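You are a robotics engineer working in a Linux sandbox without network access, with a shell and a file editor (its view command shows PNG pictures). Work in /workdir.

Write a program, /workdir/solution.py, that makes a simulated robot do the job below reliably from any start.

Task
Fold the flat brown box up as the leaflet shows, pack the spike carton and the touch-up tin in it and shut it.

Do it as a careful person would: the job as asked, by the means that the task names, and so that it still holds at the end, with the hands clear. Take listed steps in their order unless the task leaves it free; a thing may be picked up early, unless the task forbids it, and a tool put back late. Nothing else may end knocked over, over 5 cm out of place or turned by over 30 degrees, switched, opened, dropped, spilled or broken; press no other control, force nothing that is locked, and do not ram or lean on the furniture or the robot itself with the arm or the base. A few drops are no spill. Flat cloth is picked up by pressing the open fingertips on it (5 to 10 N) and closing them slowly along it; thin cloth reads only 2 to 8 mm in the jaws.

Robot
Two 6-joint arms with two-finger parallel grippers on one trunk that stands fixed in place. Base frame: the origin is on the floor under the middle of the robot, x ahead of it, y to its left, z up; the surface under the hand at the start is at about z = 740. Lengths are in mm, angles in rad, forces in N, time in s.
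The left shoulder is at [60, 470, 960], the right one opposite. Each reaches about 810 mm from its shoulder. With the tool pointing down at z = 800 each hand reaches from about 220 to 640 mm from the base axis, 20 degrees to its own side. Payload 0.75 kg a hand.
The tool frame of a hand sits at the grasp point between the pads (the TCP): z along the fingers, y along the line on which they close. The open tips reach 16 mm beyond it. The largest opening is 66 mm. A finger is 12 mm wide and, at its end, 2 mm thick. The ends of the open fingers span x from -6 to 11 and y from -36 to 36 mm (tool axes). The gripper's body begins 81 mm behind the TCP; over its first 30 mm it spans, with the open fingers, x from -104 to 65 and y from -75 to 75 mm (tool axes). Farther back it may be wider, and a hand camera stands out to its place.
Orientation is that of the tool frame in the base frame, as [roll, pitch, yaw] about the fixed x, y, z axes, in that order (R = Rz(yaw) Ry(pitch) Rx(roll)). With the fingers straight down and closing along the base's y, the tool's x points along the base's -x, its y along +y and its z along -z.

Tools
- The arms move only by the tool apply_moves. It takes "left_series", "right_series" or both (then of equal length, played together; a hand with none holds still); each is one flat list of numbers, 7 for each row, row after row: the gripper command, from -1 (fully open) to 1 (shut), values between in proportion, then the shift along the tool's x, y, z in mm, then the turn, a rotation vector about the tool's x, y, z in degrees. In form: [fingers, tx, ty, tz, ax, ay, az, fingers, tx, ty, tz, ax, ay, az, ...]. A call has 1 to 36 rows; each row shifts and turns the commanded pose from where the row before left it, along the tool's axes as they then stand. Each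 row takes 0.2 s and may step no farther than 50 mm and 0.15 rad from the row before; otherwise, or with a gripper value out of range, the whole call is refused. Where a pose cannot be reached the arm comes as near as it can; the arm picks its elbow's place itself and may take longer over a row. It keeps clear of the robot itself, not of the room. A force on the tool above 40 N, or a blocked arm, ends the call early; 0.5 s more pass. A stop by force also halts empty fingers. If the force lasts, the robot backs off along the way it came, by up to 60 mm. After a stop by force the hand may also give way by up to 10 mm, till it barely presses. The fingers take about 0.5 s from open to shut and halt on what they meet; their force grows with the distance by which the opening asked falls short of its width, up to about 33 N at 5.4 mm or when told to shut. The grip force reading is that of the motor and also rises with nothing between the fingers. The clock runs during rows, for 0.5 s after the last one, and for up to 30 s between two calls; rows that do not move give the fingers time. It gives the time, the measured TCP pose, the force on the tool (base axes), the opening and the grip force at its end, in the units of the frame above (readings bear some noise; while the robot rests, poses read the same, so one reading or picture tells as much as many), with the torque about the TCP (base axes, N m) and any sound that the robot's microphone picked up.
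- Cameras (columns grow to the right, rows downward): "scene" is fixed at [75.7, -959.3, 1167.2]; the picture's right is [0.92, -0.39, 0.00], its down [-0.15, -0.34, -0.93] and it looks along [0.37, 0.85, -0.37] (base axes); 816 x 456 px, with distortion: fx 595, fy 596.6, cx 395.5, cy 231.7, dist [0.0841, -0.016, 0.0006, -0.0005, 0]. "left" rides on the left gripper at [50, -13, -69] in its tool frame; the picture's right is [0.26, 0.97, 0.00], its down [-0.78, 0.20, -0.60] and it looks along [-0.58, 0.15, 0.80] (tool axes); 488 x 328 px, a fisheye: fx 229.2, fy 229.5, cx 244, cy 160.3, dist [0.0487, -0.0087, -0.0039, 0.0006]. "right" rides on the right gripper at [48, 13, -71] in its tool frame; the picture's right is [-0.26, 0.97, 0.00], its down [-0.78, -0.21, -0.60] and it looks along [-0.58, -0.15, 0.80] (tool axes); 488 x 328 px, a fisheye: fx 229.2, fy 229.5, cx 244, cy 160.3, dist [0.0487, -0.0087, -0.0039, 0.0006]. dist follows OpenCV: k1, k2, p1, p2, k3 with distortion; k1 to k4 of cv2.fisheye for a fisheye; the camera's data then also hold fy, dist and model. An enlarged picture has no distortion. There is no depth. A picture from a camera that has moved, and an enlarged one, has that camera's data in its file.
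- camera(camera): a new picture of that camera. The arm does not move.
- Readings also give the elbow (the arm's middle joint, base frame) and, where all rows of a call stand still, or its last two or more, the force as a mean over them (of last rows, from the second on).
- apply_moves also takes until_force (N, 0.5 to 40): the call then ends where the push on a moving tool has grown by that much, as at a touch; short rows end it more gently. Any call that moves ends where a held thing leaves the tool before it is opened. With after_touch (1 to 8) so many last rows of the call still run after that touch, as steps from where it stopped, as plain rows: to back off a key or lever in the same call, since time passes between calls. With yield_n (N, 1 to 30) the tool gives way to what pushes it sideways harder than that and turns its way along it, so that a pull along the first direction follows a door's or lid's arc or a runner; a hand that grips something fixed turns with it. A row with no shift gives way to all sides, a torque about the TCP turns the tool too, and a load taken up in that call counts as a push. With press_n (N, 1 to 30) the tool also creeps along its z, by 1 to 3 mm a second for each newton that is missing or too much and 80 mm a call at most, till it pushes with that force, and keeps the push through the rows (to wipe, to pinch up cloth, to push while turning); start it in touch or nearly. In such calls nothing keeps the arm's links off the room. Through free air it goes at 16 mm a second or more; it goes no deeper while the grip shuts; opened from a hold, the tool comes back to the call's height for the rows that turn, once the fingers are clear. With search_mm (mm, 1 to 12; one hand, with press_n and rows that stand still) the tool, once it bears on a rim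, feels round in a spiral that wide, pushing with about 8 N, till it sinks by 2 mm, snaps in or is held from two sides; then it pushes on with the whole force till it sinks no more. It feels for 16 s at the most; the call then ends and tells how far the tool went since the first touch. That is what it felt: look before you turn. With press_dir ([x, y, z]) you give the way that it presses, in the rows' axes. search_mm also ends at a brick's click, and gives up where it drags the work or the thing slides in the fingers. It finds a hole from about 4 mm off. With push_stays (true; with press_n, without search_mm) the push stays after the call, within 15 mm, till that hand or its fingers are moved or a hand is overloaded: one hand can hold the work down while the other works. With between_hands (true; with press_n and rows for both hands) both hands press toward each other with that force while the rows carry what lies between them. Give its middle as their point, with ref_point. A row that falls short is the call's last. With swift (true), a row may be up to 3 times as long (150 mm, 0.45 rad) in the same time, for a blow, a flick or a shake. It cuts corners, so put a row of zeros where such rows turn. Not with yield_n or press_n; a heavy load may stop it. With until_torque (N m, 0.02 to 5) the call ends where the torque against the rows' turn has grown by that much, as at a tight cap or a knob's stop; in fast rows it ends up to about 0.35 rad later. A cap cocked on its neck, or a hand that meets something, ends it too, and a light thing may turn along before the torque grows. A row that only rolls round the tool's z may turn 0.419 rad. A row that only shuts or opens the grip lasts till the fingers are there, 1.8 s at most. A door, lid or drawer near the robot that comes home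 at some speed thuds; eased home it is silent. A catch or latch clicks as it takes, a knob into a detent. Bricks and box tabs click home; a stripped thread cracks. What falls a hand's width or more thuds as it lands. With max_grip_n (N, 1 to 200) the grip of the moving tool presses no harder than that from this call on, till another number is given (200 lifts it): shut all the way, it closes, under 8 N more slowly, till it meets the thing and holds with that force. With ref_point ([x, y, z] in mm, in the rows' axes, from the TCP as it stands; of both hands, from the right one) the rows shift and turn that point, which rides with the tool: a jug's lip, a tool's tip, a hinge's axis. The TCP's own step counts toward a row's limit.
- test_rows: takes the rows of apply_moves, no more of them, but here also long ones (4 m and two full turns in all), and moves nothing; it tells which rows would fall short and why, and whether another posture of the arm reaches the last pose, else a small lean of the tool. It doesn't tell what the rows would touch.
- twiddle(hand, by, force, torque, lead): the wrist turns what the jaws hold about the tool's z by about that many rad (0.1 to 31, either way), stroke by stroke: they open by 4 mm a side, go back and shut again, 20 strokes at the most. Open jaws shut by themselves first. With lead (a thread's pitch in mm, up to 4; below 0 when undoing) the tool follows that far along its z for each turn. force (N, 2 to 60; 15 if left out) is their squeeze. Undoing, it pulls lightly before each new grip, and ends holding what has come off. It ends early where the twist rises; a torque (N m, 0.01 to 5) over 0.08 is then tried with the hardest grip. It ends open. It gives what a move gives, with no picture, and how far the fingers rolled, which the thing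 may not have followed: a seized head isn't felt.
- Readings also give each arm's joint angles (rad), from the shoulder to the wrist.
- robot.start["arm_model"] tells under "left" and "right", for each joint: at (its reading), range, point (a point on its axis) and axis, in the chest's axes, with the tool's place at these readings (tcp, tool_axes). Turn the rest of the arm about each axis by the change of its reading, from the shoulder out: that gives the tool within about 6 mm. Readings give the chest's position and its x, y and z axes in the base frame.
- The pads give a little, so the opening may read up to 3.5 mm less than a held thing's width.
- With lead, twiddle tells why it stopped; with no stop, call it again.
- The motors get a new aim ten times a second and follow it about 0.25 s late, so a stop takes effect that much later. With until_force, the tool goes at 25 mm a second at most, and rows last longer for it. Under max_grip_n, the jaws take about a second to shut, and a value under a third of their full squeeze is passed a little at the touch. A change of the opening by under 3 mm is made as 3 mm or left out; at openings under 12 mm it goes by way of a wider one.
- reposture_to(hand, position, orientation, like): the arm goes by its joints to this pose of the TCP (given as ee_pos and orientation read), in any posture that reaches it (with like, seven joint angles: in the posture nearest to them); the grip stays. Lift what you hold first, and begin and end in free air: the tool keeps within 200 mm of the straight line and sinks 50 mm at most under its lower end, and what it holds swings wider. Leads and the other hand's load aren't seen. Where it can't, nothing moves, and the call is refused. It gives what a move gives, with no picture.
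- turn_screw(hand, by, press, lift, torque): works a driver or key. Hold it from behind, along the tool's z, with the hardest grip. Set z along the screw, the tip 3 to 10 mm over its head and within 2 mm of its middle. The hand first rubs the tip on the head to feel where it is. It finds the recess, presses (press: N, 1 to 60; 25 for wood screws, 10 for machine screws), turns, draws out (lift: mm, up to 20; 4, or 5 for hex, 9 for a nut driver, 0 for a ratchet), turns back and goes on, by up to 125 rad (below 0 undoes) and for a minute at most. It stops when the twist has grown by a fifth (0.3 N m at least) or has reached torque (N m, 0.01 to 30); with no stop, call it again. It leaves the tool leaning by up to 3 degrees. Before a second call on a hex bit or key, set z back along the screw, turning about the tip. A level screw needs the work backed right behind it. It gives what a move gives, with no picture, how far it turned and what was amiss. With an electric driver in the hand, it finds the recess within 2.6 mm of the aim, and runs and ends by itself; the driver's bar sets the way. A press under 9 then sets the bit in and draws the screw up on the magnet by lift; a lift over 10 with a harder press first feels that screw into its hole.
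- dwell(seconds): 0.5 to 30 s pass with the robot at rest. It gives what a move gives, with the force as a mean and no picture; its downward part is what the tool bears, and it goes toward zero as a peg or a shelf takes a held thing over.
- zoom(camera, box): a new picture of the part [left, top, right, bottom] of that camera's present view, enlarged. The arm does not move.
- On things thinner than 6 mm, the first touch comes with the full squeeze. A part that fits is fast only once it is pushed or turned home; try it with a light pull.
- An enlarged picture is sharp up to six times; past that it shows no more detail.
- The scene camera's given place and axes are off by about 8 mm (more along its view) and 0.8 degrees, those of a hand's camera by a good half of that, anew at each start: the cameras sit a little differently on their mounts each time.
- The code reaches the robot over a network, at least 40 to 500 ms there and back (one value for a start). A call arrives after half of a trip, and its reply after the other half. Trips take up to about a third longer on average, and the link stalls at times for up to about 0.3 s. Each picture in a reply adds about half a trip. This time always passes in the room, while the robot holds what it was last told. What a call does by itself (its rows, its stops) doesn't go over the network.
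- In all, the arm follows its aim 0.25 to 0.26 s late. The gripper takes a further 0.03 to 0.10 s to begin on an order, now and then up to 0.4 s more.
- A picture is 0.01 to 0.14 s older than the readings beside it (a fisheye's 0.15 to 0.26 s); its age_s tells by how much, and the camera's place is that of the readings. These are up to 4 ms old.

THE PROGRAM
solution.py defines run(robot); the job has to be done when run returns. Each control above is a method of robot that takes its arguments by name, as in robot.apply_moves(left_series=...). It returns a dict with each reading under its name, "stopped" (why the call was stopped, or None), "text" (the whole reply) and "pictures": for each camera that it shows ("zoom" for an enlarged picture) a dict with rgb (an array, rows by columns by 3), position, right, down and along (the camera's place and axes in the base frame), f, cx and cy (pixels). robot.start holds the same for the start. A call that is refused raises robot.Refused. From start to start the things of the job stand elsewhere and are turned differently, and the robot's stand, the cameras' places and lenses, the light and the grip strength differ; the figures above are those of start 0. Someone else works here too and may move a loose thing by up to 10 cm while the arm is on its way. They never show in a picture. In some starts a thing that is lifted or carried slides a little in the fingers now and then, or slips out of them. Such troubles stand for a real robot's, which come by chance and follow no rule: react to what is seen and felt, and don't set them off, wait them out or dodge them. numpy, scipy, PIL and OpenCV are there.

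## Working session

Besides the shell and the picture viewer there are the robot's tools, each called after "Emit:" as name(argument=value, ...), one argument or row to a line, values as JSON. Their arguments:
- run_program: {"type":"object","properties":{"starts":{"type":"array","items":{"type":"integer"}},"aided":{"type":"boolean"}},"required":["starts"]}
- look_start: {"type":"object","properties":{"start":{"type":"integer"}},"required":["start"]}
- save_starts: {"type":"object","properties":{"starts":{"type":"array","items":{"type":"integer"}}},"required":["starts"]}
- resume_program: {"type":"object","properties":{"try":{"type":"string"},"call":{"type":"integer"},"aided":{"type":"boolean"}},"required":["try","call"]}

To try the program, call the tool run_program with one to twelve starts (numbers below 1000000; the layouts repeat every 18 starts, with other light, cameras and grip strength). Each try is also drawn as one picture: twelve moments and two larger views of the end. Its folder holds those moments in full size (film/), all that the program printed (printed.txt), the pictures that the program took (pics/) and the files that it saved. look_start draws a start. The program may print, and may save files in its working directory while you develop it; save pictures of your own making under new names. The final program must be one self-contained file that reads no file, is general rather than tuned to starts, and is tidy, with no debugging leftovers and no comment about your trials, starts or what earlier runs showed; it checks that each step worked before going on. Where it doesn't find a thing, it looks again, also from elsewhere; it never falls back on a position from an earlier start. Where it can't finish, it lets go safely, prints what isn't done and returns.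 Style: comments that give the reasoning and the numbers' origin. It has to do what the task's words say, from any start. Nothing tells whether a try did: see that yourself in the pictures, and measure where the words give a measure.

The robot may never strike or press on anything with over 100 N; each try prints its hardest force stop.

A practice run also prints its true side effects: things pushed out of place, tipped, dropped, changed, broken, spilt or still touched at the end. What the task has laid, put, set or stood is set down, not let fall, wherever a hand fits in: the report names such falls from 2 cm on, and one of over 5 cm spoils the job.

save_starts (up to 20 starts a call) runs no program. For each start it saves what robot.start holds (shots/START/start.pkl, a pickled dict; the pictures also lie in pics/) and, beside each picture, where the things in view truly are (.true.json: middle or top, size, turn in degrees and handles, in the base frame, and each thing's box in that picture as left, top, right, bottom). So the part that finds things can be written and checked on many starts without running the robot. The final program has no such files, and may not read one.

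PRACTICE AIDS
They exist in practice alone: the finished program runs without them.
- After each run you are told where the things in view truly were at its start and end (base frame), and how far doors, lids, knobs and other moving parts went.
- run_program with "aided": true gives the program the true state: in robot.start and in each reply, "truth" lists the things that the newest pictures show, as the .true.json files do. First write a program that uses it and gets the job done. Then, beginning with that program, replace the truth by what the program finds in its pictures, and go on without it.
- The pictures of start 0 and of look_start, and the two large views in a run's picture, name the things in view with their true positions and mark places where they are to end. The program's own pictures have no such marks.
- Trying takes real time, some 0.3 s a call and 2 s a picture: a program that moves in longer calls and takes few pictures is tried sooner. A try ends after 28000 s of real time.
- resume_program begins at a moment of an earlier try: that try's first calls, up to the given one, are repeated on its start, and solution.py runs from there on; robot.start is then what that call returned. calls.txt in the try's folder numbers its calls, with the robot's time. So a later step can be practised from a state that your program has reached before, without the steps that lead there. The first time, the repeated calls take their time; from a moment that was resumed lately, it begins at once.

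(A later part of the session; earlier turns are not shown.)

```bash
cd /workdir; cat src/a_maths.py src/b_arm.py src/c_motion.py
```

```text
import re
from functools import partial
from itertools import product

import cv2
import numpy as np
from scipy.linalg import block_diag
from scipy.ndimage import binary_fill_holes, distance_transform_edt
from scipy.spatial import KDTree
from scipy.spatial.distance import cdist
from scipy.spatial.transform import Rotation

TABLE = 740.0                   # height of the bench top
UP = np.array([0.0, 0.0, 1.0])
HANDS = ('left', 'right')
OTHER = {'left': 'right', 'right': 'left'}


class Trouble(Exception):
    """A step did not go as planned; the hands back off and the job is looked at anew."""


# ---------------------------------------------------------------- poses (4 x 4, mm and degrees)

def unit(v):
    v = np.asarray(v, float)
    return v / np.linalg.norm(v)


def cs(deg):
    return np.cos(np.radians(deg)), np.sin(np.radians(deg))


def dot(a, b):
    return (a * b).sum(-1)


def cross(a, b):
    return a[..., [1, 2, 0]] * b[..., [2, 0, 1]] - a[..., [2, 0, 1]] * b[..., [1, 2, 0]]


def turned(vector):
    """Rotation matrix of a rotation vector."""
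    return cv2.Rodrigues(np.radians(np.asarray(vector, float)))[0]


def rot(axis, deg):
    return turned(unit(axis) * deg)


def rotvec(R):
    return np.degrees(Rotation.from_matrix(R).as_rotvec())


def pose(R, p):
    T = np.eye(4)
    T[:3, :3], T[:3, 3] = R, p
    return T


def inv(T):
    return pose(T[:3, :3].T, -T[:3, :3].T @ T[:3, 3])


def xf(T, points):
    return np.asarray(points, float) @ T[:3, :3].T + T[:3, 3]


def about(point, R):
    return pose(R, point - R @ point)


def moved(T, shift):
    return pose(T[:3, :3], T[:3, 3] + shift)


def rise(T, height):
    return moved(T, height * UP)


def on_table(x, y, yaw):
    return pose(rot(UP, yaw), [x, y, TABLE])


def place_of(T):
    return np.array([T[0, 3], T[1, 3], np.degrees(np.arctan2(T[1, 0], T[0, 0]))])


def between(A, B, share):
    R = A[:3, :3] @ turned(share * rotvec(A[:3, :3].T @ B[:3, :3]))
    return pose(R, A[:3, 3] + share * (B[:3, 3] - A[:3, 3]))


def apart(A, B, mm, deg):
    """Distance of two poses in steps of at most mm and deg."""
    turn = np.linalg.norm(rotvec(A[:3, :3].T @ B[:3, :3]))
    return max(np.linalg.norm(A[:3, 3] - B[:3, 3]) / mm, turn / deg)


def frame(z, y):
    """Axes with this z, and y as near as can be to the one given."""
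    z = unit(z)
    y = unit(np.asarray(y, float) - z * (z @ y))
    return np.column_stack([cross(y, z), y, z])


def lean(toward, deg):
    """Direction that points down, leaning by deg toward a level direction."""
    c, s = cs(deg)
    return np.r_[s * unit(toward[:2]), -c]


# ---------------------------------------------------------------- one arm's geometry
# Lengths from the arm model: shoulder to elbow, elbow to wrist, wrist to TCP. The joints are taken as
# waist azimuth, upper arm elevation, elbow bend, forearm roll, wrist pitch and wrist roll.

SHOULDER = {'left': np.array([60.0, 470, 960]), 'right': np.array([60.0, -470, 960])}
UPPER, FORE, HAND = 305.9, 300.0, 200.0
TIP = 16.0                      # the fingertips' reach beyond the TCP
OPEN, SHUT = 66.0, 0.0          # openings of the jaws
STIFFNESS = np.array([60.0, 290, 300, 24, 140, 12])         # N m / rad, measured by pressing on the bench
STICTION = np.array([0.15, 0.8, 0.4, 0.2, 0.3, 0.15])       # degrees that each joint stays behind its command


def bearing(azimuth, elevation):
    return np.stack([np.cos(elevation) * np.cos(azimuth), np.cos(elevation) * np.sin(azimuth), np.sin(elevation)], -1)


def wrist_of(hand, T):
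    """From the shoulder to the wrist. Like `joints` and `ease`, it takes one pose or an array of them."""
    return T[..., :3, 3] - HAND * T[..., :3, 2] - SHOULDER[hand]


def joints(hand, T):
    y, z, wrist = T[..., :3, 1], T[..., :3, 2], wrist_of(hand, T)
    d, azimuth = np.sqrt(dot(wrist, wrist)), np.arctan2(wrist[..., 1], wrist[..., 0])
    up = np.arcsin(wrist[..., 2] / d) + np.arccos(np.minimum((d * d + UPPER ** 2 - FORE ** 2) / (2 * d * UPPER), 1))
    bend = np.arccos(np.minimum((d * d - UPPER ** 2 - FORE ** 2) / (2 * UPPER * FORE), 1))
    along, aside = bearing(azimuth, up - bend), bearing(azimuth + np.pi / 2, 0 * d)
    above = cross(along, aside)
    pitch, roll = np.arccos(np.clip(dot(z, along), -1, 1)), np.arctan2(dot(z, aside), -dot(z, above))
    axis = np.cos(roll)[..., None] * aside + np.sin(roll)[..., None] * above
    return np.degrees([azimuth, up, bend, roll, pitch, np.arctan2(dot(cross(axis, y), z), dot(axis, y))])


def tool_at(hand, q):
    azimuth, up, bend, roll, pitch, spin = np.radians(q)
    along, aside = bearing(azimuth, up - bend), bearing(azimuth + np.pi / 2, 0)
    axis = np.cos(roll) * aside + np.sin(roll) * cross(along, aside)
    z = np.cos(pitch) * along + np.sin(pitch) * cross(axis, along)
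    y = np.cos(spin) * axis + np.sin(spin) * cross(z, axis)
    return pose(np.column_stack([cross(y, z), y, z]), SHOULDER[hand] + UPPER * bearing(azimuth, up) + FORE * along + HAND * z)


def bent(hand, T, change):
    """The pose T after this change of the joints."""
    q = joints(hand, T)
    return tool_at(hand, q + change) @ inv(tool_at(hand, q)) @ T


def tip_of(T):
    return T[..., :3, 3] + TIP * T[..., :3, 2]


def yielding(hand, q, force):
    """Degrees by which each joint gives way to a force on the fingertips."""
    here = tip_of(tool_at(hand, q))
    levers = np.array([tip_of(tool_at(hand, q + 0.01 * e)) - here for e in np.eye(6)]) / np.radians(0.01)
    return np.degrees(levers @ force / 1000 / STIFFNESS)


def give(hand, T, force):
    """How far the soft arm gives way to a force on the fingertips."""
    q = joints(hand, T)
    return np.linalg.norm(tip_of(tool_at(hand, q + 0.01 * yielding(hand, q, force))) - tip_of(tool_at(hand, q))) / 0.01


def ease(hand, T):
    """Roughly the mm left to the arm's limits: full stretch, joint stops and the straight wrist."""
    _, up, _, roll, pitch, spin = joints(hand, T)
    d = np.linalg.norm(wrist_of(hand, T), axis=-1)
    return np.min([595 - d, d - 180, 6 * (up - 11), 2 * (pitch - 18), 2 * (120 - pitch),
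                   2 * (110 - abs(roll)), 2 * (165 - abs(spin))], 0)


def tip_pose(p, z, y):
    """The pose with the middle of the fingertips at p."""
    R = frame(z, y)
    return pose(R, np.asarray(p, float) - TIP * R[:, 2])


def finger_pose(p, z, side, flip, opening=OPEN):
    """The pose with the tip of the finger on that side at p; flip says which way round the hand is."""
    T = tip_pose(p, z, flip * np.asarray(side, float))
    return moved(T, -flip * opening / 2 * T[:3, 1] - 2 * T[:3, 0])


# ---------------------------------------------------------------- moving both arms

class Arms:
    """Turns poses into rows. The joints are soft and sticky, so each command leads its aim by what
    the joints will lag and by what they will give under the load that the hand is to push with.

    Poses and forces, in and out, are true ones in `frame`, which is the box's; `offset` holds how far
    each joint truly stands from its reading."""

    def __init__(self, robot):
        self.robot, self.reply, self.heard = robot, robot.start, ''
        self.frame, self.offset = np.eye(4), {h: np.zeros(6) for h in HANDS}
        self.opening = {h: float(robot.start[h + '_gripper_width']) for h in HANDS}
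        self.rest()

    def rest(self):
        """After a stop the robot's commands are where the hands are."""
        self.sent = {h: self.read(h) for h in HANDS}
        self.goal = dict(self.sent)
        self.load = {h: np.zeros(3) for h in HANDS}
        self.drag = {h: np.zeros(6) for h in HANDS}

    def read(self, hand):
        return pose(Rotation.from_euler('xyz', self.reply[hand + '_orientation']).as_matrix(), self.reply[hand + '_ee_pos'])

    def true(self, hand, T):
        return inv(self.frame) @ bent(hand, T, self.offset[hand])

    def as_read(self, hand, T):
        return bent(hand, self.frame @ T, -self.offset[hand])

    def at(self, hand):
        return self.true(hand, self.read(hand))

    def aim(self, hand):
        return self.true(hand, self.goal[hand])

    def tip(self, hand):
        return tip_of(self.at(hand))

    def force(self, hand):
        """The force that the hand is meant to exert."""
        return self.frame[:3, :3].T @ self.load[hand]

    def width(self, hand):
        return self.reply[hand + '_gripper_width']

    def command(self, hand, load):
        q = joints(hand, self.goal[hand])
        return tool_at(hand, q + STICTION * self.drag[hand] + yielding(hand, q, load))

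    def path(self, ways, step, turn, swing):
        """Cuts the ways into rows of (pose, opening); the k-th entries of both hands are reached together."""
        now = {h: (self.goal[h], self.opening[h]) for h in ways}
        rows = []
        for k in range(max(map(len, ways.values()))):
            lines, count = {}, 1
            for h, way in ways.items():
                entry = way[min(k, len(way) - 1)]
                T, opening = entry if isinstance(entry, tuple) else (None, entry) if np.isscalar(entry) else (entry, now[h][1])
                start, end = now[h][0], now[h][0] if T is None else self.as_read(h, T)
                if swing:
                    ends = joints(h, start), joints(h, end)
                    lines[h] = lambda t, h=h, q=ends: tool_at(h, q[0] + t * (q[1] - q[0]))
                else:
                    lines[h] = lambda t, a=start, b=end: between(a, b, t)
                marks = [lines[h](t) for t in np.linspace(0, 1, 11 if swing else 2)]
                longest = max(apart(a, b, step, turn) for a, b in zip(marks, marks[1:]))
                count = max(count, int(np.ceil((len(marks) - 1) * longest - 1e-6)))
                now[h] = end, opening
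            rows += [{h: (lines[h]((i + 1) / count), now[h][1]) for h in ways} for i in range(count)]
        return rows

    def go(self, ways, step=30.0, turn=7.0, hold=0, swing=False, push=None, press=None, along=None, free=False, **options):
        """ways: for each hand a list of poses, openings or (pose, opening), or one of these.

        push: the force that a hand is to exert by the end. press: the robot keeps this force `along` a
        direction by itself. free: the move ends in free air, so what is left of the error is made up
        for in the next move. swing: go by the joints instead of in a straight line."""
        rows = self.path({h: w if isinstance(w, list) else [w] for h, w in ways.items()}, step, turn, swing)
        want = {h: self.frame[:3, :3] @ push[h] if h in (push or ()) else self.load[h] for h in ways}
        pressing = {}
        if press:
            along = None if along is None else self.frame[:3, :3] @ unit(along)
            pressing = {h: self.goal[h][:3, 2] if along is None else along for h in ways}
            want = {h: w + (press - w @ pressing[h]) * pressing[h] for h, w in want.items()}
            options['press_n'] = press
            if along is not None:
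                options['press_dir'] = (self.sent[next(iter(ways))][:3, :3].T @ along).tolist()
        commands = []
        for k, row in enumerate(rows + rows[-1:] * hold):
            for h, (T, opening) in row.items():
                if not press:
                    self.drag[h] = np.clip(self.drag[h] + (joints(h, T) - joints(h, self.goal[h])) / 0.3, -1, 1)
                self.goal[h], self.opening[h] = T, opening
                self.load[h] = self.load[h] + (want[h] - self.load[h]) / max(len(rows) - k, 1)
            commands.append({h: (self.command(h, self.load[h]), self.opening[h]) for h in row})
        self.send(commands, pressing, options)
        for h in ways:
            off = self.read(h)[:3, 3] - self.goal[h][:3, 3]
            if press:
                self.goal[h] = moved(self.goal[h], (off @ pressing[h]) * pressing[h])
                self.sent[h] = self.command(h, self.load[h])
            elif free:
                self.sent[h] = moved(self.sent[h], off)

    def send(self, commands, pressing, options):
        carrying, slips = options.pop('carrying', False), 0
        while commands:
            series, played = {h + '_series': [] for h in commands[0]}, []
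            while commands and len(played) < 36:
                parts = int(max(apart(self.sent[h], T, 46, 8.2) for h, (T, _) in commands[0].items())) + 1
                for h, (T, opening) in commands[0].items():
                    T, R = between(self.sent[h], T, 1 / parts), self.sent[h][:3, :3]
                    shift, self.sent[h] = T[:3, 3] - self.sent[h][:3, 3], T
                    if pressing:
                        shift -= (shift @ pressing[h]) * pressing[h]
                    grip = float(np.clip(1 - 2 * opening / OPEN, -1, 1))
                    series[h + '_series'] += [grip, *(R.T @ shift).tolist(), *rotvec(R.T @ T[:3, :3]).tolist()]
                played.append(commands.pop(0) if parts == 1 else commands[0])
            self.reply = self.robot.apply_moves(**series, **options)
            self.heard += ' '.join(re.findall(r'heard: (.*)', self.reply['text']))
            why = self.reply['stopped'] or ('out of reach' if 'out of reach' in self.reply['text'] else None)
            if not why:
                continue
            row, slips = re.search(r'row (\d+)', why), slips + 1
            if 'left the tool' not in why or carrying or not row or slips > 5:
                self.rest()
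                raise Trouble(why)
            # Card that slides out from between the fingers counts as a lost load. Nothing is wrong then,
            # but the stop has taken the push off both hands, so that is put back before going on.
            self.sent = {h: self.read(h) for h in HANDS}
            idle = {h: (self.command(h, 0.85 * self.load[h]), self.opening[h]) for h in HANDS if not pressing}
            commands = played[int(row[1]) - 1:] + commands
            commands = [{**idle, **each} for each in commands[:1] + commands]
```

```bash
cd /workdir; cat src/d_blank.py src/e_vision.py src/g_sight.py
```

```text
# ---------------------------------------------------------------- the box
# Box frame: origin under the middle of the floor, y toward the lid, z up. The outlines are those of
# the flat blank, measured in rectified pictures; the card is 3 mm thick and bends about its middle.

CARD = 3.0
HALF_W, HALF_D, WALL = 86.5, 81.5, 53.0         # floor's half width and half depth, walls' height
LID_AT, FLAP_AT, WING_AT = 134.6, 287.5, 82.0   # creases of lid, flap and wings
EAR_AT = 78.3


def mirrored(outline):
    return [(-x, y) for x, y in outline][::-1]


def whole(half):
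    return half + mirrored(half)


def make_panels():
    """name: (parent, point on the crease, direction away from the crease, outline)"""
    panels = {
        'floor': (None, (0, HALF_D), (0, -1), whole([(HALF_W, -HALF_D), (HALF_W, HALF_D)])),
        'front': ('floor', (0, -HALF_D), (0, -1), whole([(HALF_W, -134.6), (HALF_W, -HALF_D)])),
        'top': ('front', (0, -134.6), (0, -1), whole([(81.5, -141.5), (81.5, -134.6)])),
        'inner': ('top', (0, -141.5), (0, -1), whole([(79.5, -191), (81.5, -141.5)])),
        'back': (None, (0, HALF_D), (0, 1), whole([(HALF_W, HALF_D), (HALF_W, LID_AT)])),
        'lid': ('back', (0, LID_AT), (0, 1), whole([(82.5, LID_AT), (82.5, FLAP_AT)])),
        'flap': ('lid', (0, FLAP_AT), (0, 1), whole([(78, FLAP_AT), (66, 333.5)]))}
    side = [(HALF_W, -EAR_AT), (139.5, -EAR_AT), (139.5, EAR_AT), (HALF_W, EAR_AT)]
    ear = [(89, EAR_AT), (137, EAR_AT), (137, 118), (127, 136.5), (89, 136.5)]
    wing = [(WING_AT, 141), (92, 142), (104, 151), (114, 163), (128.5, 190), (128.5, 264), (WING_AT, 281)]
    for sign, tag, flip in ((1, '+', list), (-1, '-', mirrored)):
        panels['side' + tag] = ('floor', (sign * HALF_W, 0), (sign, 0), flip(side))
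        panels['front ear' + tag] = ('side' + tag, (sign * 113, -EAR_AT), (0, -1), flip([(x, -y) for x, y in ear]))
        panels['back ear' + tag] = ('side' + tag, (sign * 113, EAR_AT), (0, 1), flip(ear))
        panels['wing' + tag] = ('lid', (sign * WING_AT, 227), (sign, 0), flip(wing))
    return panels


PANELS = make_panels()


def placed(angles):
    """Where each panel's flat coordinates lie in the box frame at these fold angles.

    The floor and the back wall share a crease that lies on the bench; their angles count from the bench."""
    out = {None: np.eye(4)}
    for name, (parent, crease, away, _) in PANELS.items():
        out[name] = out[parent]
        if angles.get(name):
            out[name] = out[parent] @ about(np.array([*crease, CARD / 2]), rot([away[1], -away[0], 0], angles[name]))
    return out


def rim(outline, step):
    """Points along an outline, each with the outline's direction there."""
    corners = np.array(outline, float)
    points, ways = [], []
    for a, b in zip(corners, np.roll(corners, -1, 0)):
        n = int(np.linalg.norm(b - a) / step) + 1
        points += [a + (b - a) * (i + 0.5) / n for i in range(n)]
        ways += [unit(b - a)] * n
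    return np.pad(points, ((0, 0), (0, 1))), np.pad(ways, ((0, 0), (0, 1)))


def spread(outline, step):
    """Points all over a panel, in the middle of the card."""
    corners = np.array(outline, np.float32)
    (x0, y0), (x1, y1) = corners.min(0), corners.max(0)
    inner = [(x, y) for x in np.arange(x0 + step, x1 - step / 2, step) for y in np.arange(y0 + step, y1 - step / 2, step)
             if cv2.pointPolygonTest(corners, (x, y), False) > 0]
    flat = np.vstack([corners, rim(outline, step)[0][:, :2], np.reshape(inner, (-1, 2))])
    return np.c_[flat, np.full(len(flat), CARD / 2)]


SPREAD = {name: spread(panel[3], 12) for name, panel in PANELS.items()}
RIM, RIM_WAY = np.concatenate([rim(panel[3], 6) for panel in PANELS.values()], 1)
RIM_PANEL = np.concatenate([[k] * len(rim(panel[3], 6)[0]) for k, panel in enumerate(PANELS.values())])
RINGS = [np.pad(np.vstack([np.linspace(a, b, int(np.hypot(*np.subtract(a, b)) / 15) + 2)[:-1]
                           for a, b in zip(panel[3], panel[3][1:] + panel[3][:1])]), ((0, 0), (0, 1)))
         for panel in PANELS.values()]


def posed(B, angles):
    """The poses of all panels in the base frame, as an array."""
    where = placed(angles)
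    return B @ np.array([where[name] for name in PANELS])


def lying(where, panels, flat):
    """Where these flat points of these panels lie."""
    return np.einsum('nij,nj->ni', where[panels, :3, :3], flat) + where[panels, :3, 3]


def card(angles, skip=(), above=6):
    """Points of the card that stand higher than `above` over the bench."""
    where = placed(angles)
    points = np.vstack([xf(where[name], SPREAD[name]) for name in PANELS if name not in skip])
    return points[points[:, 2] > above]

# ---------------------------------------------------------------- seeing

CARD_TINT = 0.45                # log(red / blue) of the card, over that of the bench
CORNERS = np.array([[9.7, -33, 15.3], [9.7, 33, 15.3]])     # corners of the open fingertips nearest the camera


def pick(image, uv):
    """Image values at pixel positions of any shape; 0 outside."""
    flat = np.ascontiguousarray(uv, np.float32).reshape(-1, 2)
    rows = np.pad(flat, ((0, 512 - len(flat) % 512), (0, 0))).reshape(-1, 512, 2)
    values = cv2.remap(image, rows, None, cv2.INTER_LINEAR)
    return values.reshape(-1, *image.shape[2:])[:len(flat)].reshape(*uv.shape[:-1], *image.shape[2:])


class View:
    """One picture. `given` is where its camera is said to be, T where it is believed to be."""

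    def __init__(self, name, picture, tool, bench=None):
        self.name, self.lens, self.tool = name, picture, tool
        self.T = self.given = pose(np.column_stack([picture[k] for k in ('right', 'down', 'along')]), picture['position'])
        rgb = cv2.GaussianBlur(picture['rgb'].astype(np.float32), (0, 0), 0.7) + 2
        self.size = rgb.shape[:2]
        tint, light = np.log(rgb[..., 0] / rgb[..., 2]), np.log(rgb.mean(2))
        self.bench = self.bench_colour(tint, light) if bench is None else bench
        self.tint, self.light = (tint - self.bench[0]) / CARD_TINT, light - self.bench[1]
        # The robot is dark grey and hides what is behind it; thin dark lines are the card's cut edges.
        dark = cv2.morphologyEx(np.uint8((self.light < -0.85) & (self.tint > -0.6)), cv2.MORPH_OPEN, np.ones((5, 5), np.uint8))
        self.known = 1 - cv2.dilate(dark, np.ones((5, 5), np.uint8)).astype(np.float32)
        self.card = np.clip(self.tint, 0, 1)
        self.vote = (2 * self.card - 1) * self.known

    def bench_colour(self, tint, light):
        """The bench is the least red of the large, bright areas in front of the robot."""
        grid = np.stack(np.meshgrid(np.arange(220, 640, 8), np.arange(-380, 200, 8), [TABLE]), -1).reshape(-1, 3)
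        uv = self.project(grid)
        uv = uv[((uv > 2) & (uv < np.array(self.size[::-1]) - 3)).all(1)]
        tints, lights = pick(tint, uv), pick(light, uv)
        bright = lights > np.percentile(lights, 80) - 0.6
        grey = bright & (np.abs(tints - np.percentile(tints[bright], 15)) < 0.1)
        return np.median(tints[grey]), np.median(lights[grey])

    def project(self, points, T=None):
        x, y, z = np.moveaxis(xf(inv(self.T if T is None else T), points), -1, 0)
        lens, k = self.lens, self.lens.get('dist')
        if lens.get('model') == 'fisheye':
            r = np.hypot(x, y) + 1e-9
            t = np.minimum(np.arctan2(r, z), 1.6)
            t2 = t * t
            scale = t * (1 + t2 * (k[0] + t2 * (k[1] + t2 * (k[2] + t2 * k[3])))) / r
            x, y = x * scale, y * scale
        else:
            x, y = x / np.maximum(z, 1), y / np.maximum(z, 1)
            if k is not None:
                r2 = np.minimum(x * x + y * y, 1.5)
                scale = 1 + r2 * (k[0] + r2 * (k[1] + r2 * k[4]))
                x, y = (x * scale + 2 * k[2] * x * y + k[3] * (r2 + 2 * x * x),
                        y * scale + k[2] * (r2 + 2 * y * y) + 2 * k[3] * x * y)
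        return np.stack([lens['cx'] + lens['f'] * x, lens['cy'] + lens.get('fy', lens['f']) * y], -1)

    def cover(self, where):
        """The pixels that the card would cover."""
        mask = np.zeros(self.size, np.uint8)
        for T, points in zip(where, RINGS):
            low, high = (np.clip(16 * self.project(xf(T, points + z * UP)), -1e5, 1e5) for z in (0, CARD))
            for ring in (low, (low + high) / 2, high):
                cv2.fillPoly(mask, [ring.astype(np.int32)], 1, shift=4)
        return mask.astype(np.float32)

    def outline(self, where):
        """The card's silhouette: panels, flat points, pixels, outward normals and pixels per mm."""
        a, b, c = (self.project(lying(where, RIM_PANEL, RIM + step)) for step in (0, CARD * UP, RIM_WAY))
        scale = np.linalg.norm(c - a, axis=1, keepdims=True) + 1e-9
        normal = (c - a)[:, ::-1] * [1, -1] / scale
        mask, found = self.cover(where), []
        for n in (normal, -normal):
            outer = (dot(b - a, n) > 0)[:, None]
            uv = np.where(outer, b, a)
            free = pick(mask, uv[:, None] + n[:, None] * np.array([2.0, 4.0, 6.0])[:, None]).max(1) < 0.3
            found.append(np.c_[RIM_PANEL, RIM + outer * CARD * UP, uv, n, scale][free & (pick(mask, uv - n) > 0.5)])
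        found = np.vstack(found)
        return found[:, 0].astype(int), found[:, 1:4], found[:, 4:6], found[:, 6:8], found[:, 8]

    def edges(self, uv, normal, reach):
        """Along each normal: how far off the step from card to bench lies, if there is one, and if it could show."""
        steps = np.arange(-reach - 4, reach + 5)
        line = uv[:, None] + normal[:, None] * steps[:, None]
        values, known = pick(self.card, line), pick(self.known, line)
        n = 2 * reach + 3
        drop = sum(values[:, 3 - i:3 - i + n] - values[:, 3 + i:3 + i + n] for i in (1, 2, 3)) / 3
        clear = np.min([known[:, i:i + n] for i in range(7)], 0) > 0.5
        rank = np.where(clear, drop * (1 - 0.4 * (steps[3:-3] / reach) ** 2), 0)[:, 1:-1]
        rows, best = np.arange(len(uv)), rank.argmax(1) + 1
        before, peak, after = (drop[rows, best + i] for i in (-1, 0, 1))
        fine = np.clip(0.5 * (before - after) / np.minimum(before - 2 * peak + after, -1e-3), -1, 1)
        return steps[3:-3][best] + fine, clear[rows, best] & (peak > 0.35), clear[:, reach + 1]


    def fingertips(self, others):
        """The top corners of the open fingers, which stay dark wedges whatever passes behind them."""
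        light = np.max([view.light for view in [self] + others], 0)
        corners = []
        for guess, way in zip(self.project(xf(self.tool, CORNERS)), ((0.5, -0.87), (-0.35, -0.94))):
            u, v = (guess - (45, 40)).astype(int)
            patch = cv2.resize(np.exp(light[v:v + 85, u:u + 90]), None, fx=4, fy=4)
            dark, bright = np.percentile(patch, [4, 60])
            _, labels, stats, _ = cv2.connectedComponentsWithStats((patch < 0.6 * dark + 0.4 * bright).astype(np.uint8))
            pixels = np.argwhere(labels == 1 + stats[1:, cv2.CC_STAT_AREA].argmax())[:, ::-1]
            out = pixels @ way
            corners.append((pixels[out > out.max() - 1].mean(0) + 0.5) / 4 - 0.5 + (u, v))
        return np.array(corners)

# ---------------------------------------------------------------- keeping track of box and cameras

BOX = np.arange(3)
OWN = {'scene': np.arange(3, 9), 'left': np.arange(9, 21), 'right': np.arange(21, 33)}
# Spreads in mm and degrees. The mounts' are the given ones; of the joints, the two rolls have the most play.
SCENE_DOUBT, MOUNT_DOUBT = [6, 6, 12, 0.6, 0.6, 0.6], [3, 3, 6.5, 0.35, 0.35, 0.35]
JOINT_DOUBT, JOINT_DRIFT = [1, 1, 1, 3.5, 1.5, 3.5], [0.12, 0.15, 0.2, 0.35, 0.3, 0.35]


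class Sight:
    """A Kalman filter over the box's place (x, y, yaw), the cameras' mounts and the joints' offsets.

    Every picture of the box tells where that hand truly is, for the card's outline is known."""

    def __init__(self, robot, arms):
        self.robot, self.arms, self.bench = robot, arms, {}
        self.x = np.zeros(33)
        self.P = np.diag(np.r_[np.ones(3), SCENE_DOUBT, np.tile(MOUNT_DOUBT + JOINT_DOUBT, 2)] ** 2)

    def camera(self, view, x):
        own = x[OWN[view.name]]
        T = view.given @ pose(turned(own[3:6]), own[:3])
        return T if view.name == 'scene' else bent(view.name, view.tool, own[6:]) @ inv(view.tool) @ T

    def view(self, name):
        tool = self.arms.read(name) if name in HANDS else None
        view = View(name, self.robot.camera(camera=name)['pictures'][name], tool, self.bench.get(name))
        self.bench.setdefault(name, view.bench)
        view.T = self.camera(view, self.x)
        return view

    def expect(self, place, mm, deg):
        """The box may have moved: it is about there now."""
        self.x[BOX], self.P[BOX], self.P[:, BOX] = place, 0, 0
        self.P[BOX, BOX] = mm ** 2, mm ** 2, deg ** 2

    def loosen(self, mm, deg):
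        """The box may have been pushed by this much."""
        self.P[BOX, BOX] += mm ** 2, mm ** 2, deg ** 2

    def suppose(self, B):
        """The box has been taken there."""
        self.x[BOX], self.arms.frame = place_of(B), on_table(*place_of(B))

    def mount(self, views):
        """Finds a hand camera's place on its mount from where the fingertips show."""
        view, own = views[0], OWN[views[0].name][:6]
        seen, corners = view.fingertips(views[1:]).ravel(), xf(view.tool, CORNERS)
        shown = lambda m: view.project(corners, view.given @ pose(turned(m[3:]), m[:3])).ravel()
        m, stiff = np.zeros(6), np.diag(1 / np.array(MOUNT_DOUBT) ** 2)
        for _ in range(4):
            J = np.array([shown(m + 0.01 * e) - shown(m) for e in np.eye(6)]) / 0.01
            m += np.linalg.solve(J @ J.T + stiff, J @ (seen - shown(m)) - stiff @ m)
        if np.abs(seen - shown(m)).max() < 2.5:
            self.x[own], self.P[np.ix_(own, own)] = m, np.linalg.inv(J @ J.T + stiff)

    def fit(self, views, angles, doubts, reaches=(20, 12, 8, 5, 4)):
        """Robust least squares on the distances from the model's outline to the card's edge in the pictures.

        doubts: the spreads of those fold angles that are fitted too. Returns the new state, its covariance,
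        the angles, and for each view the share of the outline that was found and how many points could show."""
        P, names = self.P.copy(), list(doubts)
        for name in {view.name for view in views} - {'scene'}:
            P[OWN[name][6:], OWN[name][6:]] += np.square(JOINT_DRIFT)
        stiff = block_diag(np.linalg.inv(P), np.diag([doubts[name] ** -2.0 for name in names]))
        prior = np.r_[self.x, [angles[name] for name in names]]
        panels = lambda z: posed(on_table(*z[BOX]), {**angles, **dict(zip(names, z[33:]))})
        z, steps = prior.copy(), 0.01 * np.eye(len(prior))
        for reach in reaches:
            where, rows, quality = panels(z), [], []
            shapes = {k: panels(z + steps[k]) for k in np.r_[BOX, 33:len(z)]}
            for view in views:
                view.T = self.camera(view, z)
                panel, flat, uv, normal, scale = view.outline(where)
                off, found, could = view.edges(uv, normal, reach)
                quality.append(((found & could & (np.abs(off) < 1.5 + 1.5 * scale)).sum() / max(could.sum(), 1), could.sum()))
                panel, flat, uv, normal = panel[found], flat[found], uv[found], normal[found]
                J, points = np.zeros((len(z), len(uv))), lying(where, panel, flat)
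                for k, shape in shapes.items():
                    J[k] = dot(view.project(lying(shape, panel, flat)) - uv, normal) / 0.01
                for k in OWN[view.name]:
                    J[k] = dot(view.project(points, self.camera(view, z + steps[k])) - uv, normal) / 0.01
                # An edge is good to about a pixel and a millimetre; neighbours share their errors, hence the factor.
                rows.append((J, off[found], 1.5 * (0.7 + scale[found]) * max(1, reach / 6)))
            J, off, sigma = (np.concatenate(part, -1) for part in zip(*rows))
            change = np.zeros(len(z))
            for _ in range(4):
                weight = 1 / (sigma ** 2 * (1 + ((off - change @ J) / (0.25 * reach)) ** 2))
                H = stiff + (J * weight) @ J.T
                change = np.linalg.solve(H, stiff @ (prior - z) + J @ (weight * off))
            z = z + change
        return z[:33], np.linalg.inv(H)[:33, :33], {**angles, **dict(zip(names, z[33:]))}, quality

    def accept(self, x, P, views):
        self.x, self.P = x, P
        self.arms.frame, self.arms.offset = on_table(*x[BOX]), {h: x[OWN[h][6:]] for h in HANDS}
        for view in views:
            view.T = self.camera(view, x)


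def search_box(views, angles, xs, ys, yaws):
    """The place on this grid at which the card shows inside the model's outline and none around it."""
    points = card(angles, above=-9)
    around = np.stack(np.meshgrid(np.arange(-180, 181, 22), np.arange(-235, 380, 22), [0]), -1).reshape(-1, 3)
    distance = cdist(around[:, :2], points[:, :2]).min(1)
    inside, around = points[::9], around[(distance > 14) & (distance < 42)]
    points = np.vstack([inside, around])
    weight = np.r_[np.full(len(inside), 1 / len(inside)), np.full(len(around), -1 / len(around))]
    shifts = np.stack(np.meshgrid(xs, ys, [0]), -1).reshape(-1, 1, 3)
    scores = np.array([sum(pick(view.vote, view.project(shifts + xf(on_table(0, 0, yaw), points))) @ weight for view in views)
                       for yaw in yaws])
    i, j = np.unravel_index(scores.argmax(), scores.shape)
    return np.array([*shifts[j, 0, :2], yaws[i]])


def agreement(quality):
    """The share of the outline that was found, over all views."""
    share, count = np.transpose(quality)
    return share @ count / max(count.sum(), 1)
```

```bash
cd /workdir; cat src/f_plan.py src/h_items.py
```

```text
# ---------------------------------------------------------------- choosing poses
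# A margin is roughly the mm left to the nearest limit of an arm or to the nearest thing in its way.

AMPLE = 35.0                    # more margin than this is no better
# The hand as balls (x, y, z, radius; tool frame), from the given spans and from pictures of the other hand.
FINGER_BALLS = np.array([(2, 2, 12, 5), (2, 4, 2, 7), (1, 8, -12, 10), (7, 13, -32, 12), (-7, 13, -32, 12),
                         (14, 15, -55, 14), (-14, 15, -55, 14), (16, 18, -75, 16), (-16, 18, -75, 16)], float)
BODY_BALLS = np.array([(x, y, -97, 18) for x in (-12, 12) for y in (-58, -30, 0, 30, 58)]
                      + [(56, 0, -74, 24), (40, 0, -100, 22), (-80, 0, -112, 30), (-50, 0, -115, 28),
                         (0, 0, -130, 44), (0, 0, -165, 42), (0, 0, -200, 44)], float)
TIPS, FINGERS = 4, 18           # how many of the first balls are the fingertips, and the fingers
ALL_LEANS = [(0, 0)] + [(tilt, azimuth) for tilt in (12, 24, 36, 44) for azimuth in range(0, 360, 30)]


def body(hand, T, opening):
    """Balls around the hand and the forearm (base frame), for one pose or an array of them."""
    finger = FINGER_BALLS + [0, opening / 2, 0, 0]
    balls = np.vstack([np.stack([finger, finger * [1, -1, 1, 1]], 1).reshape(-1, 4), BODY_BALLS])
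    centres = balls[:, :3] @ np.swapaxes(T[..., :3, :3], -1, -2) + T[..., None, :3, 3]
    azimuth, up, bend = np.radians(joints(hand, T)[:3])
    forearm = centres[..., -1:, :] - np.array([[50], [100], [150], [200]]) * bearing(azimuth, up - bend)[..., None, :]
    centres = np.concatenate([centres, forearm], -2)
    return np.concatenate([centres, np.broadcast_to(np.r_[balls[:, 3], [36] * 4][:, None], (*centres.shape[:-1], 1))], -1)


def gap(balls, others):
    """Least distance of each set of balls from other balls, or from points."""
    if not len(others):
        return np.full(balls.shape[:-2], 99.0)
    d = cdist(balls[..., :3].reshape(-1, 3), others[:, :3]) - (others[:, 3] if others.shape[1] > 3 else 0)
    return (d.min(1).reshape(balls.shape[:-1]) - balls[..., 3]).min(-1)


def room(balls):
    """Clearance from the bench (but for the fingers), the robot's base plate and the leaflet, which leans back."""
    x, _, z, r = np.moveaxis(balls, -1, 0)
    plate = np.hypot(np.maximum(x - 177, 0), np.maximum(z - 835, 0)) - r
    return np.minimum((z - r - TABLE)[..., FINGERS:].min(-1), np.minimum(plate, 690 + 0.3 * (z - TABLE) - x - r).min(-1))


def margin(hand, keys, points=(), skip=0):
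    """The margin over some (pose, opening) in the base frame, and the balls that they take up."""
    poses = np.array([T for T, _ in keys])
    least = min(ease(hand, poses).min(), AMPLE)
    if least < -15 or np.abs(np.diff(joints(hand, poses)[5])).max(initial=0) > 150:
        return -99.0, None
    balls = np.array([body(hand, T, opening) for T, opening in keys])
    return min(least, room(balls).min(), gap(balls[:, skip:], np.asarray(points)).min()), balls.reshape(-1, 4)


def poker(hand, tips, points, others=None, floor=-15.0, leans=ALL_LEANS, skip=0):
    """The best fixed orientation for a shut hand whose tip has to visit these places (base frame).

    For each place there are the points of card and the other hand's balls to keep clear of."""
    tips = np.array(tips, float)
    rolls = np.arange(-150, 181, 30)
    plain = np.array([frame(lean(cs(azimuth), tilt), cross(UP, tips[0] - SHOULDER[hand])) for tilt, azimuth in leans])
    R = (plain[:, None] @ np.array([rot(UP, roll) for roll in rolls])).reshape(-1, 3, 3)
    cost = (np.array(leans)[:, :1] / 12 + abs(rolls) / 90).ravel()
    T = np.tile(np.eye(4), (len(R), len(tips), 1, 1))
    T[..., :3, :3], T[..., :3, 3] = R[:, None], tips - TIP * R[:, None, :, 2]
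    bound = np.minimum(ease(hand, T).min(1), AMPLE) - cost
    best, order = (floor, None), np.argsort(-bound)
    for some in np.split(order, range(24, len(order), 24)):
        if bound[some[0]] <= best[0]:
            break
        balls = body(hand, T[some], SHUT)
        score = np.minimum(bound[some], room(balls).min(1) - cost[some])
        for k in range(len(tips)):
            if others is not None and score.max() > best[0]:
                score = np.minimum(score, gap(balls[:, k], others[k]) - 10 - cost[some])
            if score.max() > best[0]:
                score = np.minimum(score, gap(balls[:, k, skip:], points[k]) + 12 - cost[some])
        if score.max() > best[0]:
            best = score.max(), R[some[score.argmax()]]
    return best


def pair(B, options, spots, points, things, force=None):
    """Picks the working hand, its option, and the pose in which the other hand holds the card down.

    options: (cost, key poses with openings, the option), in the box frame B like the holder's spots, the
    points of standing card and the force. Returns the margin and (hand, option, holder's pose)."""
    ranked, points = [], np.vstack([xf(B, points), things])
    for cost, keys, option in options:
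        keys = [(B @ T, opening) for T, opening in keys]
        for hand in HANDS:
            m, balls = margin(hand, keys, things)
            if m > -15 and force is not None:
                # The robot calls an arm blocked once it trails its command by about 75 mm.
                m = min(m, 72 - give(hand, keys[0][0], B[:3, :3] @ force))
            ranked.append((m - cost, hand, balls, option))
    best = -15.0, None
    for m, hand, balls, option in sorted(ranked, key=lambda entry: -entry[0])[:8]:
        for cost, spot in spots(option):
            if m > best[0]:
                k, R = poker(OTHER[hand], [xf(B, spot)], [points], [balls], best[0] + cost)
                if R is not None:
                    best = min(m, k - cost), (hand, option, inv(B) @ pose(R, xf(B, spot) - TIP * R[:, 2]))
    return best


class Across:
    """Poses of an open hand whose outer finger works across a panel's crease.

    along: place along the crease; side: the hand's sideways lean; flip: which way round it is."""

    def __init__(self, name, along, side, flip):
        _, crease, away, outline = PANELS[name]
        self.out, self.side, self.flip, self.level = np.array([*away, 0.0]), side, flip, 0.0
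        self.aside = cross(self.out, UP)
        self.origin = np.array([*crease, 0]) + along * self.aside
        self.depth = max((np.array(outline) - crease) @ away)
        # A sideways lean lifts one corner of the fingertip; skewed like this, the low corner meets the edge.
        self.across = self.out + (name != 'front') * np.sign(side) * cs(11)[1] * self.aside

    def __call__(self, out, z, tilt=12, opening=OPEN):
        tip = self.origin + out * self.out + (z + self.level) * UP
        return finger_pose(tip, rot(self.out, self.side) @ lean(-self.out, tilt), self.across, self.flip, opening), opening

    def arc(self, angle, radius, lead=0.0, tilt=12, opening=OPEN):
        return self(radius * cs(angle)[0], radius * cs(angle)[1] + lead, tilt, opening)

    def behind(self, distance, aside=0.0):
        """A spot on the card on the other side of the crease."""
        return self.origin - distance * self.out + aside * self.aside + CARD * UP


def plan_fold(B, angles, things, name):
    options = []
    for along in (-20, 0, 20) if name.startswith('wing') else (-36, 0, 36):
        for side in (-24, -12, 0, 12, 24):
            for flip in (1, -1):
                at = Across(name, along, side, flip)
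                r = at.depth
                keys = [at(r + 10, 0), at(0.6 * r, 0.8 * r), at(-10, 0.8 * r, 22, 45), at(-0.6 * r, 0.4 * r, 30, 25)]
                options.append((abs(side) / 5, keys, at))
    # Farther than 100 mm from the crease, the holder lets the card between them bow up.
    spots = lambda at: [(0, at.behind(80)), (1, at.behind(100)), (3, at.behind(95, 15)), (3, at.behind(95, -15))]
    points = np.vstack([card({**angles, name: angle}) for angle in (90, 135)])
    return pair(B, options, spots, points, things, 15 * at.out)


def plan_ear(B, angles, things, name):
    sx, sy = (1 if name.endswith('+') else -1), (1 if name.startswith('back') else -1)

    def grip(angle, inward, flip):
        """The jaws around the ear, 34 mm from its crease and 24 mm up, with the ear at this angle."""
        c, s = cs(angle)
        middle = [sx * (HALF_W - inward - 34 * s), sy * (EAR_AT + 34 * c), 24]
        c, s = cs(max(angle, -6))
        return tip_pose(middle, -UP, [flip * sx * c, flip * sy * s, 0])

    options = [(0, [(grip(angle, 0, flip), 20) for angle in (-27, 30, 65, 100, 141)], partial(grip, flip=flip)) for flip in (1, -1)]
    spots = [(0, (-sx * 25, -sy * 40, CARD)), (1, (0, -sy * 55, CARD)), (2, (-sx * 25, -sy * 60, CARD))]
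    return pair(B, options, lambda _: spots, card(angles, skip=[name]), things)


def side_grip(sx, y, tilt, flip):
    """The jaws around a standing side, leaning along it."""
    return tip_pose([sx * 85, y, 35], lean([0, 1], tilt), [flip, 0, 0])


def plan_prise(B, angles, things):
    """One hand grips a side; the other works on the front wall's edge near that side, lest the tray twist."""
    hand, best = 'left' if B[1, 1] < 0 else 'right', (-15.0, None)
    for sx in 1, -1:
        ways = [Across('front', -58 * sx, side, flip) for side in (0, -10, 10, -20, 20) for flip in (1, -1)]
        keys = lambda at: [at(114, 3, 36), at(87, 4, 36), at(51, 60, 36)]
        m, front = alone(B, [(abs(at.side) / 4, keys(at), at) for at in ways], np.zeros((0, 3)), things, [hand])
        if front:
            taken = np.vstack([body(hand, B @ T, opening) for T, opening in keys(front[1])])
            for y, tilt, flip in product((-30, 0), (0, -12, -24, -36), (1, -1)):
                grip = side_grip(sx, y, tilt, flip)
                k, balls = margin(OTHER[hand], [(B @ grip, 40), (B @ rise(grip, 30), 40)], things)
                if k > best[0]:
                    best = max(best, (min(m, k, gap(balls, taken) - 10), (*front, grip)), key=lambda entry: entry[0])
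    return best


def plan_front(B, angles, things):
    keys = [(124, 6, 30, 66), (33, 52, 24, 60), (-30, 57, 20, 45),
            (85, 105, 40, 50), (90, 37, 40, 50), (7, 37, 40, 50), (2, 10, 0, 30)]
    ways = [(abs(side) / 4 + abs(along) / 4, Across('front', along, side, flip))
            for along in (-10, 0, 10) for side in (-20, -10, 0, 10, 20) for flip in (1, -1)]
    spots = lambda at: [(0, at.behind(100)), (1, at.behind(100, 30)), (1, at.behind(100, -30))]
    return pair(B, [(cost, [at(*key) for key in keys], at) for cost, at in ways], spots, card({**angles, 'front': 90}), things)


def alone(B, options, points, things, hands=HANDS, skip=TIPS):
    """Picks hand and option, as `pair` does, for work that takes one hand."""
    best, points = (-15.0, None), np.vstack([xf(B, points), things])
    for cost, keys, option in options:
        for hand in hands:
            m = margin(hand, [(B @ T, opening) for T, opening in keys], points, skip)[0] - cost
            if m > best[0]:
                best = m, (hand, option)
    return best


def from_front(y, z, tilt, swing, flip):
    """A shut hand in the box's middle plane that leans in from the front, swung aside by `swing`."""
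    return tip_pose([0, y, z], rot([0, 1, 0], swing) @ lean([0, 1], tilt), [0, flip, 0])


def plan_lock(B, angles, things):
    ways = [(abs(swing) / 2, partial(from_front, tilt=42, swing=swing, flip=flip)) for swing in (0, -10, 10) for flip in (1, -1)]
    return alone(B, [(cost, [(at(-60, 75), SHUT), (at(-60, 45), SHUT)], at) for cost, at in ways], np.zeros((0, 3)), things)


def on_front(tray, out=0.0):
    """A spot on the outside of the front wall, high enough to tip the tray by."""
    return xf(placed({'floor': tray})['floor'], [0, -83 - out, 36])


def plan_tip(B, angles, things):
    hand = 'left' if B[1, 1] < 0 else 'right'
    trays, spot = (0, 45, 90), xf(B, [0, 116, CARD])
    points = [np.vstack([xf(B, card({**angles, 'floor': tray})), things]) for tray in trays]
    toward = place_of(B)[2] + 90
    leans = lambda azimuth, tilts: [(tilt, azimuth + turn) for tilt in tilts for turn in (-30, -15, 0, 15, 30)]
    tips = [xf(B, on_front(tray)) for tray in trays]
    m, R = poker(hand, tips, points, leans=leans(toward, (38,)), skip=2 * TIPS)
    if R is None:
        return m, None
    balls = np.vstack([body(hand, pose(R, tip - TIP * R[:, 2]), SHUT) for tip in tips])
    k, holder = poker(OTHER[hand], [spot], [np.vstack(points)], [balls], leans=leans(toward + 180, (24, 36, 44)))
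    return min(m, k), None if holder is None else (hand, B[:3, :3].T @ R, inv(B) @ pose(holder, spot - TIP * holder[:, 2]))


def plan_lower(B, angles, things, change):
    options = []
    for sx, flip, tilt in product((1, -1), (1, -1), (0, 18)):
        grip = side_grip(sx, -30, tilt, flip)
        poses = placed(angles)['floor'] @ grip, grip, change @ grip
        options.append((0, [(T, 40) for T in poses], grip))
    return alone(B, options, np.zeros((0, 3)), things)


def on_lid(back, lid, radius):
    """A spot on the outside of the lid, this far from its crease."""
    return xf(placed({'back': back, 'lid': lid})['lid'], [0, LID_AT + radius, -1])


def on_flap(lid, flap):
    """The middle of the flap's outside, with the back wall upright."""
    return xf(placed({'back': 90, 'lid': lid, 'flap': flap})['flap'], [0, FLAP_AT + 25, -1])


def fork(spot, aside, flip):
    """An open hand behind the box: one fingertip on the lid, the other lower, where the back wall will be."""
    return finger_pose(spot + [aside, 0, 0], lean([0, -1], 38), [0, -1, 0], flip)


def plan_shut(B, angles, things):
    hand, nothing = 'left' if B[1, 1] < 0 else 'right', np.zeros((0, 3))
    spots = [on_lid(angles['back'], 0, 135) + [0, 30, -20], on_lid(74, 9, 120), on_lid(90, 16, 65), on_lid(90, 90, 50)]
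    forks = [(abs(aside) / 10, partial(fork, aside=aside, flip=flip)) for aside in (0, -25, 25) for flip in (1, -1)]
    m, rear = alone(B, [(cost, [(at(spot), OPEN) for spot in spots], at) for cost, at in forks], nothing, things, [OTHER[hand]])
    keys = [(-86, 42, 45), (-112, 122, 45), (-60, 62, 45), (-47, 110, 20), (-47, 50, 20)]
    bars = [partial(from_front, swing=0, flip=flip) for flip in (1, -1)]
    k, front = alone(B, [(0, [(at(*key), SHUT) for key in keys], at) for at in bars], nothing, things, [hand])
    return min(m, k), rear and front and (*rear, front[1])

# ---------------------------------------------------------------- the bench and the things on it

# Where the hands look from at first. Fingertip (left hand; the right one mirrors it), way and angle of
# the lean, and the line on which the jaws close.
SURVEY = [(np.array([400, 330, 230]), np.array([0, 1]), 16, np.array([1, 0, 0])),
          (np.array([370, 150, 260]), np.array([-1, 0]), 12, np.array([0, 1, 0])),
          (np.array([350, 120, 170]), np.array([0, -1]), 20, np.array([0, 1, 0]))]
# An item's frame lies under its middle; the jaws close along its y. Sizes as measured in pictures.
CARTON, TIN = 'spike carton', 'touch-up tin'
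ITEM_WIDTH, ITEM_HEIGHT = {CARTON: 50.0, TIN: 54.0}, 20.5
ITEM_POINTS = {CARTON: spread(whole([(47.5, -25), (47.5, 25)]), 12) + 18 * UP,
               TIN: spread([27 * np.array(cs(a)) for a in range(0, 360, 30)], 14) + 18 * UP}
BENCH_X, BENCH_Y = np.arange(180, 760, 5.0), np.arange(-560, 480, 5.0)


def from_above(views, xs, ys, height, layers):
    """Some layers of the views, laid on a level plane and averaged, and how well each cell was seen."""
    grid = np.stack(np.meshgrid(xs, ys, [TABLE + height], indexing='ij'), -1)[:, :, 0]
    total, weight = 0, 1e-9
    for view in views:
        uv, ray = view.project(grid), grid - view.T[:3, 3]
        # Near, steep views count most: they are sharp, and tall things hide little in them.
        w = pick(view.known, uv) * (ray[..., 2] / dot(ray, ray) * 300) ** 4 * (ray @ view.T[:3, 2] > 0)
        total, weight = total + pick(np.dstack(layers(view)), uv).reshape(*w.shape, -1) * w[..., None], weight + w
    return total / weight[..., None], weight


def item_marks(name, x, y):
    """The tests for an item at these points of its frame: (layer, where it is high, where it is low)."""
    if name == TIN:
        r = np.hypot(x, y)
        return [(0, r < 21, (r > 22) & (r < 30))]
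    top, near = (abs(x) < 47.5) & (abs(y) < 25), (abs(x) < 56) & (abs(y) < 33)
    stripe = top & (y > 9)
    return [(0, stripe, near & ~stripe & (y > 0)), (1, top & ~stripe, near & ~top | stripe)]


def find_item(views, name, xs, ys, yaws):
    """The best place for an item on this grid, and how well it fits. The tin's lid is blue; the
    carton is white with a blue stripe along one side."""
    step = xs[1] - xs[0]
    pad = step * np.arange(1, int(66 / step))
    wide = [np.r_[v[0] - pad[::-1], v, v[-1] + pad] for v in (xs, ys)]
    layers = lambda view: [np.clip(-view.tint / 0.6 - 0.3, 0, 1), np.clip(view.light / 0.5, -1.5, 1)]
    picture = from_above(views, *wide, ITEM_HEIGHT, layers)[0].astype(np.float32)
    u, v = np.meshgrid(*[np.r_[-pad[::-1], 0, pad]] * 2, indexing='ij')
    best = -1.0, None
    for yaw in yaws if name == CARTON else [0]:
        c, s = cs(yaw)
        scores = [cv2.matchTemplate(np.ascontiguousarray(picture[..., layer]), np.float32(high / high.sum() - low / low.sum()), cv2.TM_CCORR)
                  for layer, high, low in item_marks(name, c * u + s * v, c * v - s * u)]
        score = np.prod(np.clip(scores, 0, 1), 0) ** (1 / len(scores))
        i, j = np.unravel_index(score.argmax(), score.shape)
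        best = max(best, (score[i, j], (xs[i], ys[j], yaw)), key=lambda entry: entry[0])
    return best


def locate_item(views, name, near=None, within=0):
    """The pose of an item, looked for near a place or all over the bench; None if it does not show."""
    xs, ys = (np.arange(200, 700, 4.0), np.arange(-420, 440, 4.0)) if near is None else (v + np.arange(-within, within + 1, 4.0) for v in near[:2])
    x, y, yaw = find_item(views, name, xs, ys, range(0, 360, 10))[1]
    fine = np.arange(-6, 6.1, 1.0)
    score, place = find_item(views, name, x + fine, y + fine, yaw + 1.5 * fine)
    return on_table(*place) if score > 0.35 else None


def bare(view):
    """The pixels that look like bench, grey and even, and those far enough from the robot's outline to tell."""
    contrast = cv2.morphologyEx(cv2.GaussianBlur(view.light, (0, 0), 1.0), cv2.MORPH_GRADIENT, np.ones((5, 5), np.uint8))
    tells = cv2.erode(view.known, np.ones((9, 9), np.uint8))
    return [tells * ((abs(view.tint) < 0.35) & (view.light > -0.5) & (contrast < 0.13)), tells]


def bench_map(views, covered):
    """For each cell its distance from the rim of the free bench, and points of the fixtures at that rim.

    covered: points of the box and the items, under which the bench is free too."""
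    share, weight = from_above(views, BENCH_X, BENCH_Y, 0, bare)
    free, weight = np.uint8(share[..., 0] > 0.5 * share[..., 1]), weight * share[..., 1]
    for x, y, z in covered:
        cv2.circle(free, (round((y - BENCH_Y[0]) / 5), round((x - BENCH_X[0]) / 5)), 4 if z < TABLE + 6 else 6, 1, -1)
    _, labels, stats, _ = cv2.connectedComponentsWithStats(cv2.morphologyEx(free, cv2.MORPH_OPEN, np.ones((7, 7), np.uint8)))
    free = binary_fill_holes(labels == 1 + stats[1:, cv2.CC_STAT_AREA].argmax())
    # Beyond the bench's left end is air. The leaflet and the rack stand at the back; neither is tall at its foot.
    end = BENCH_Y[free[(BENCH_X > 300) & (BENCH_X < 550)].mean(0) > 0.5].max()
    x, y = np.meshgrid(BENCH_X, BENCH_Y, indexing='ij')
    depth = 5 * distance_transform_edt(~free) * ((x > 450) & (y < end - 30) & (weight > 1e-2))
    fixtures = [np.c_[x[ring], y[ring], np.full(ring.sum(), TABLE + z)][::3]
                for z, inside in ((30, 10), (95, 35)) for ring in [(depth >= inside) & (depth < inside + 5)]]
    return np.float32(5 * distance_transform_edt(np.pad(free, 1))[1:-1, 1:-1]), np.vstack(fixtures)
```

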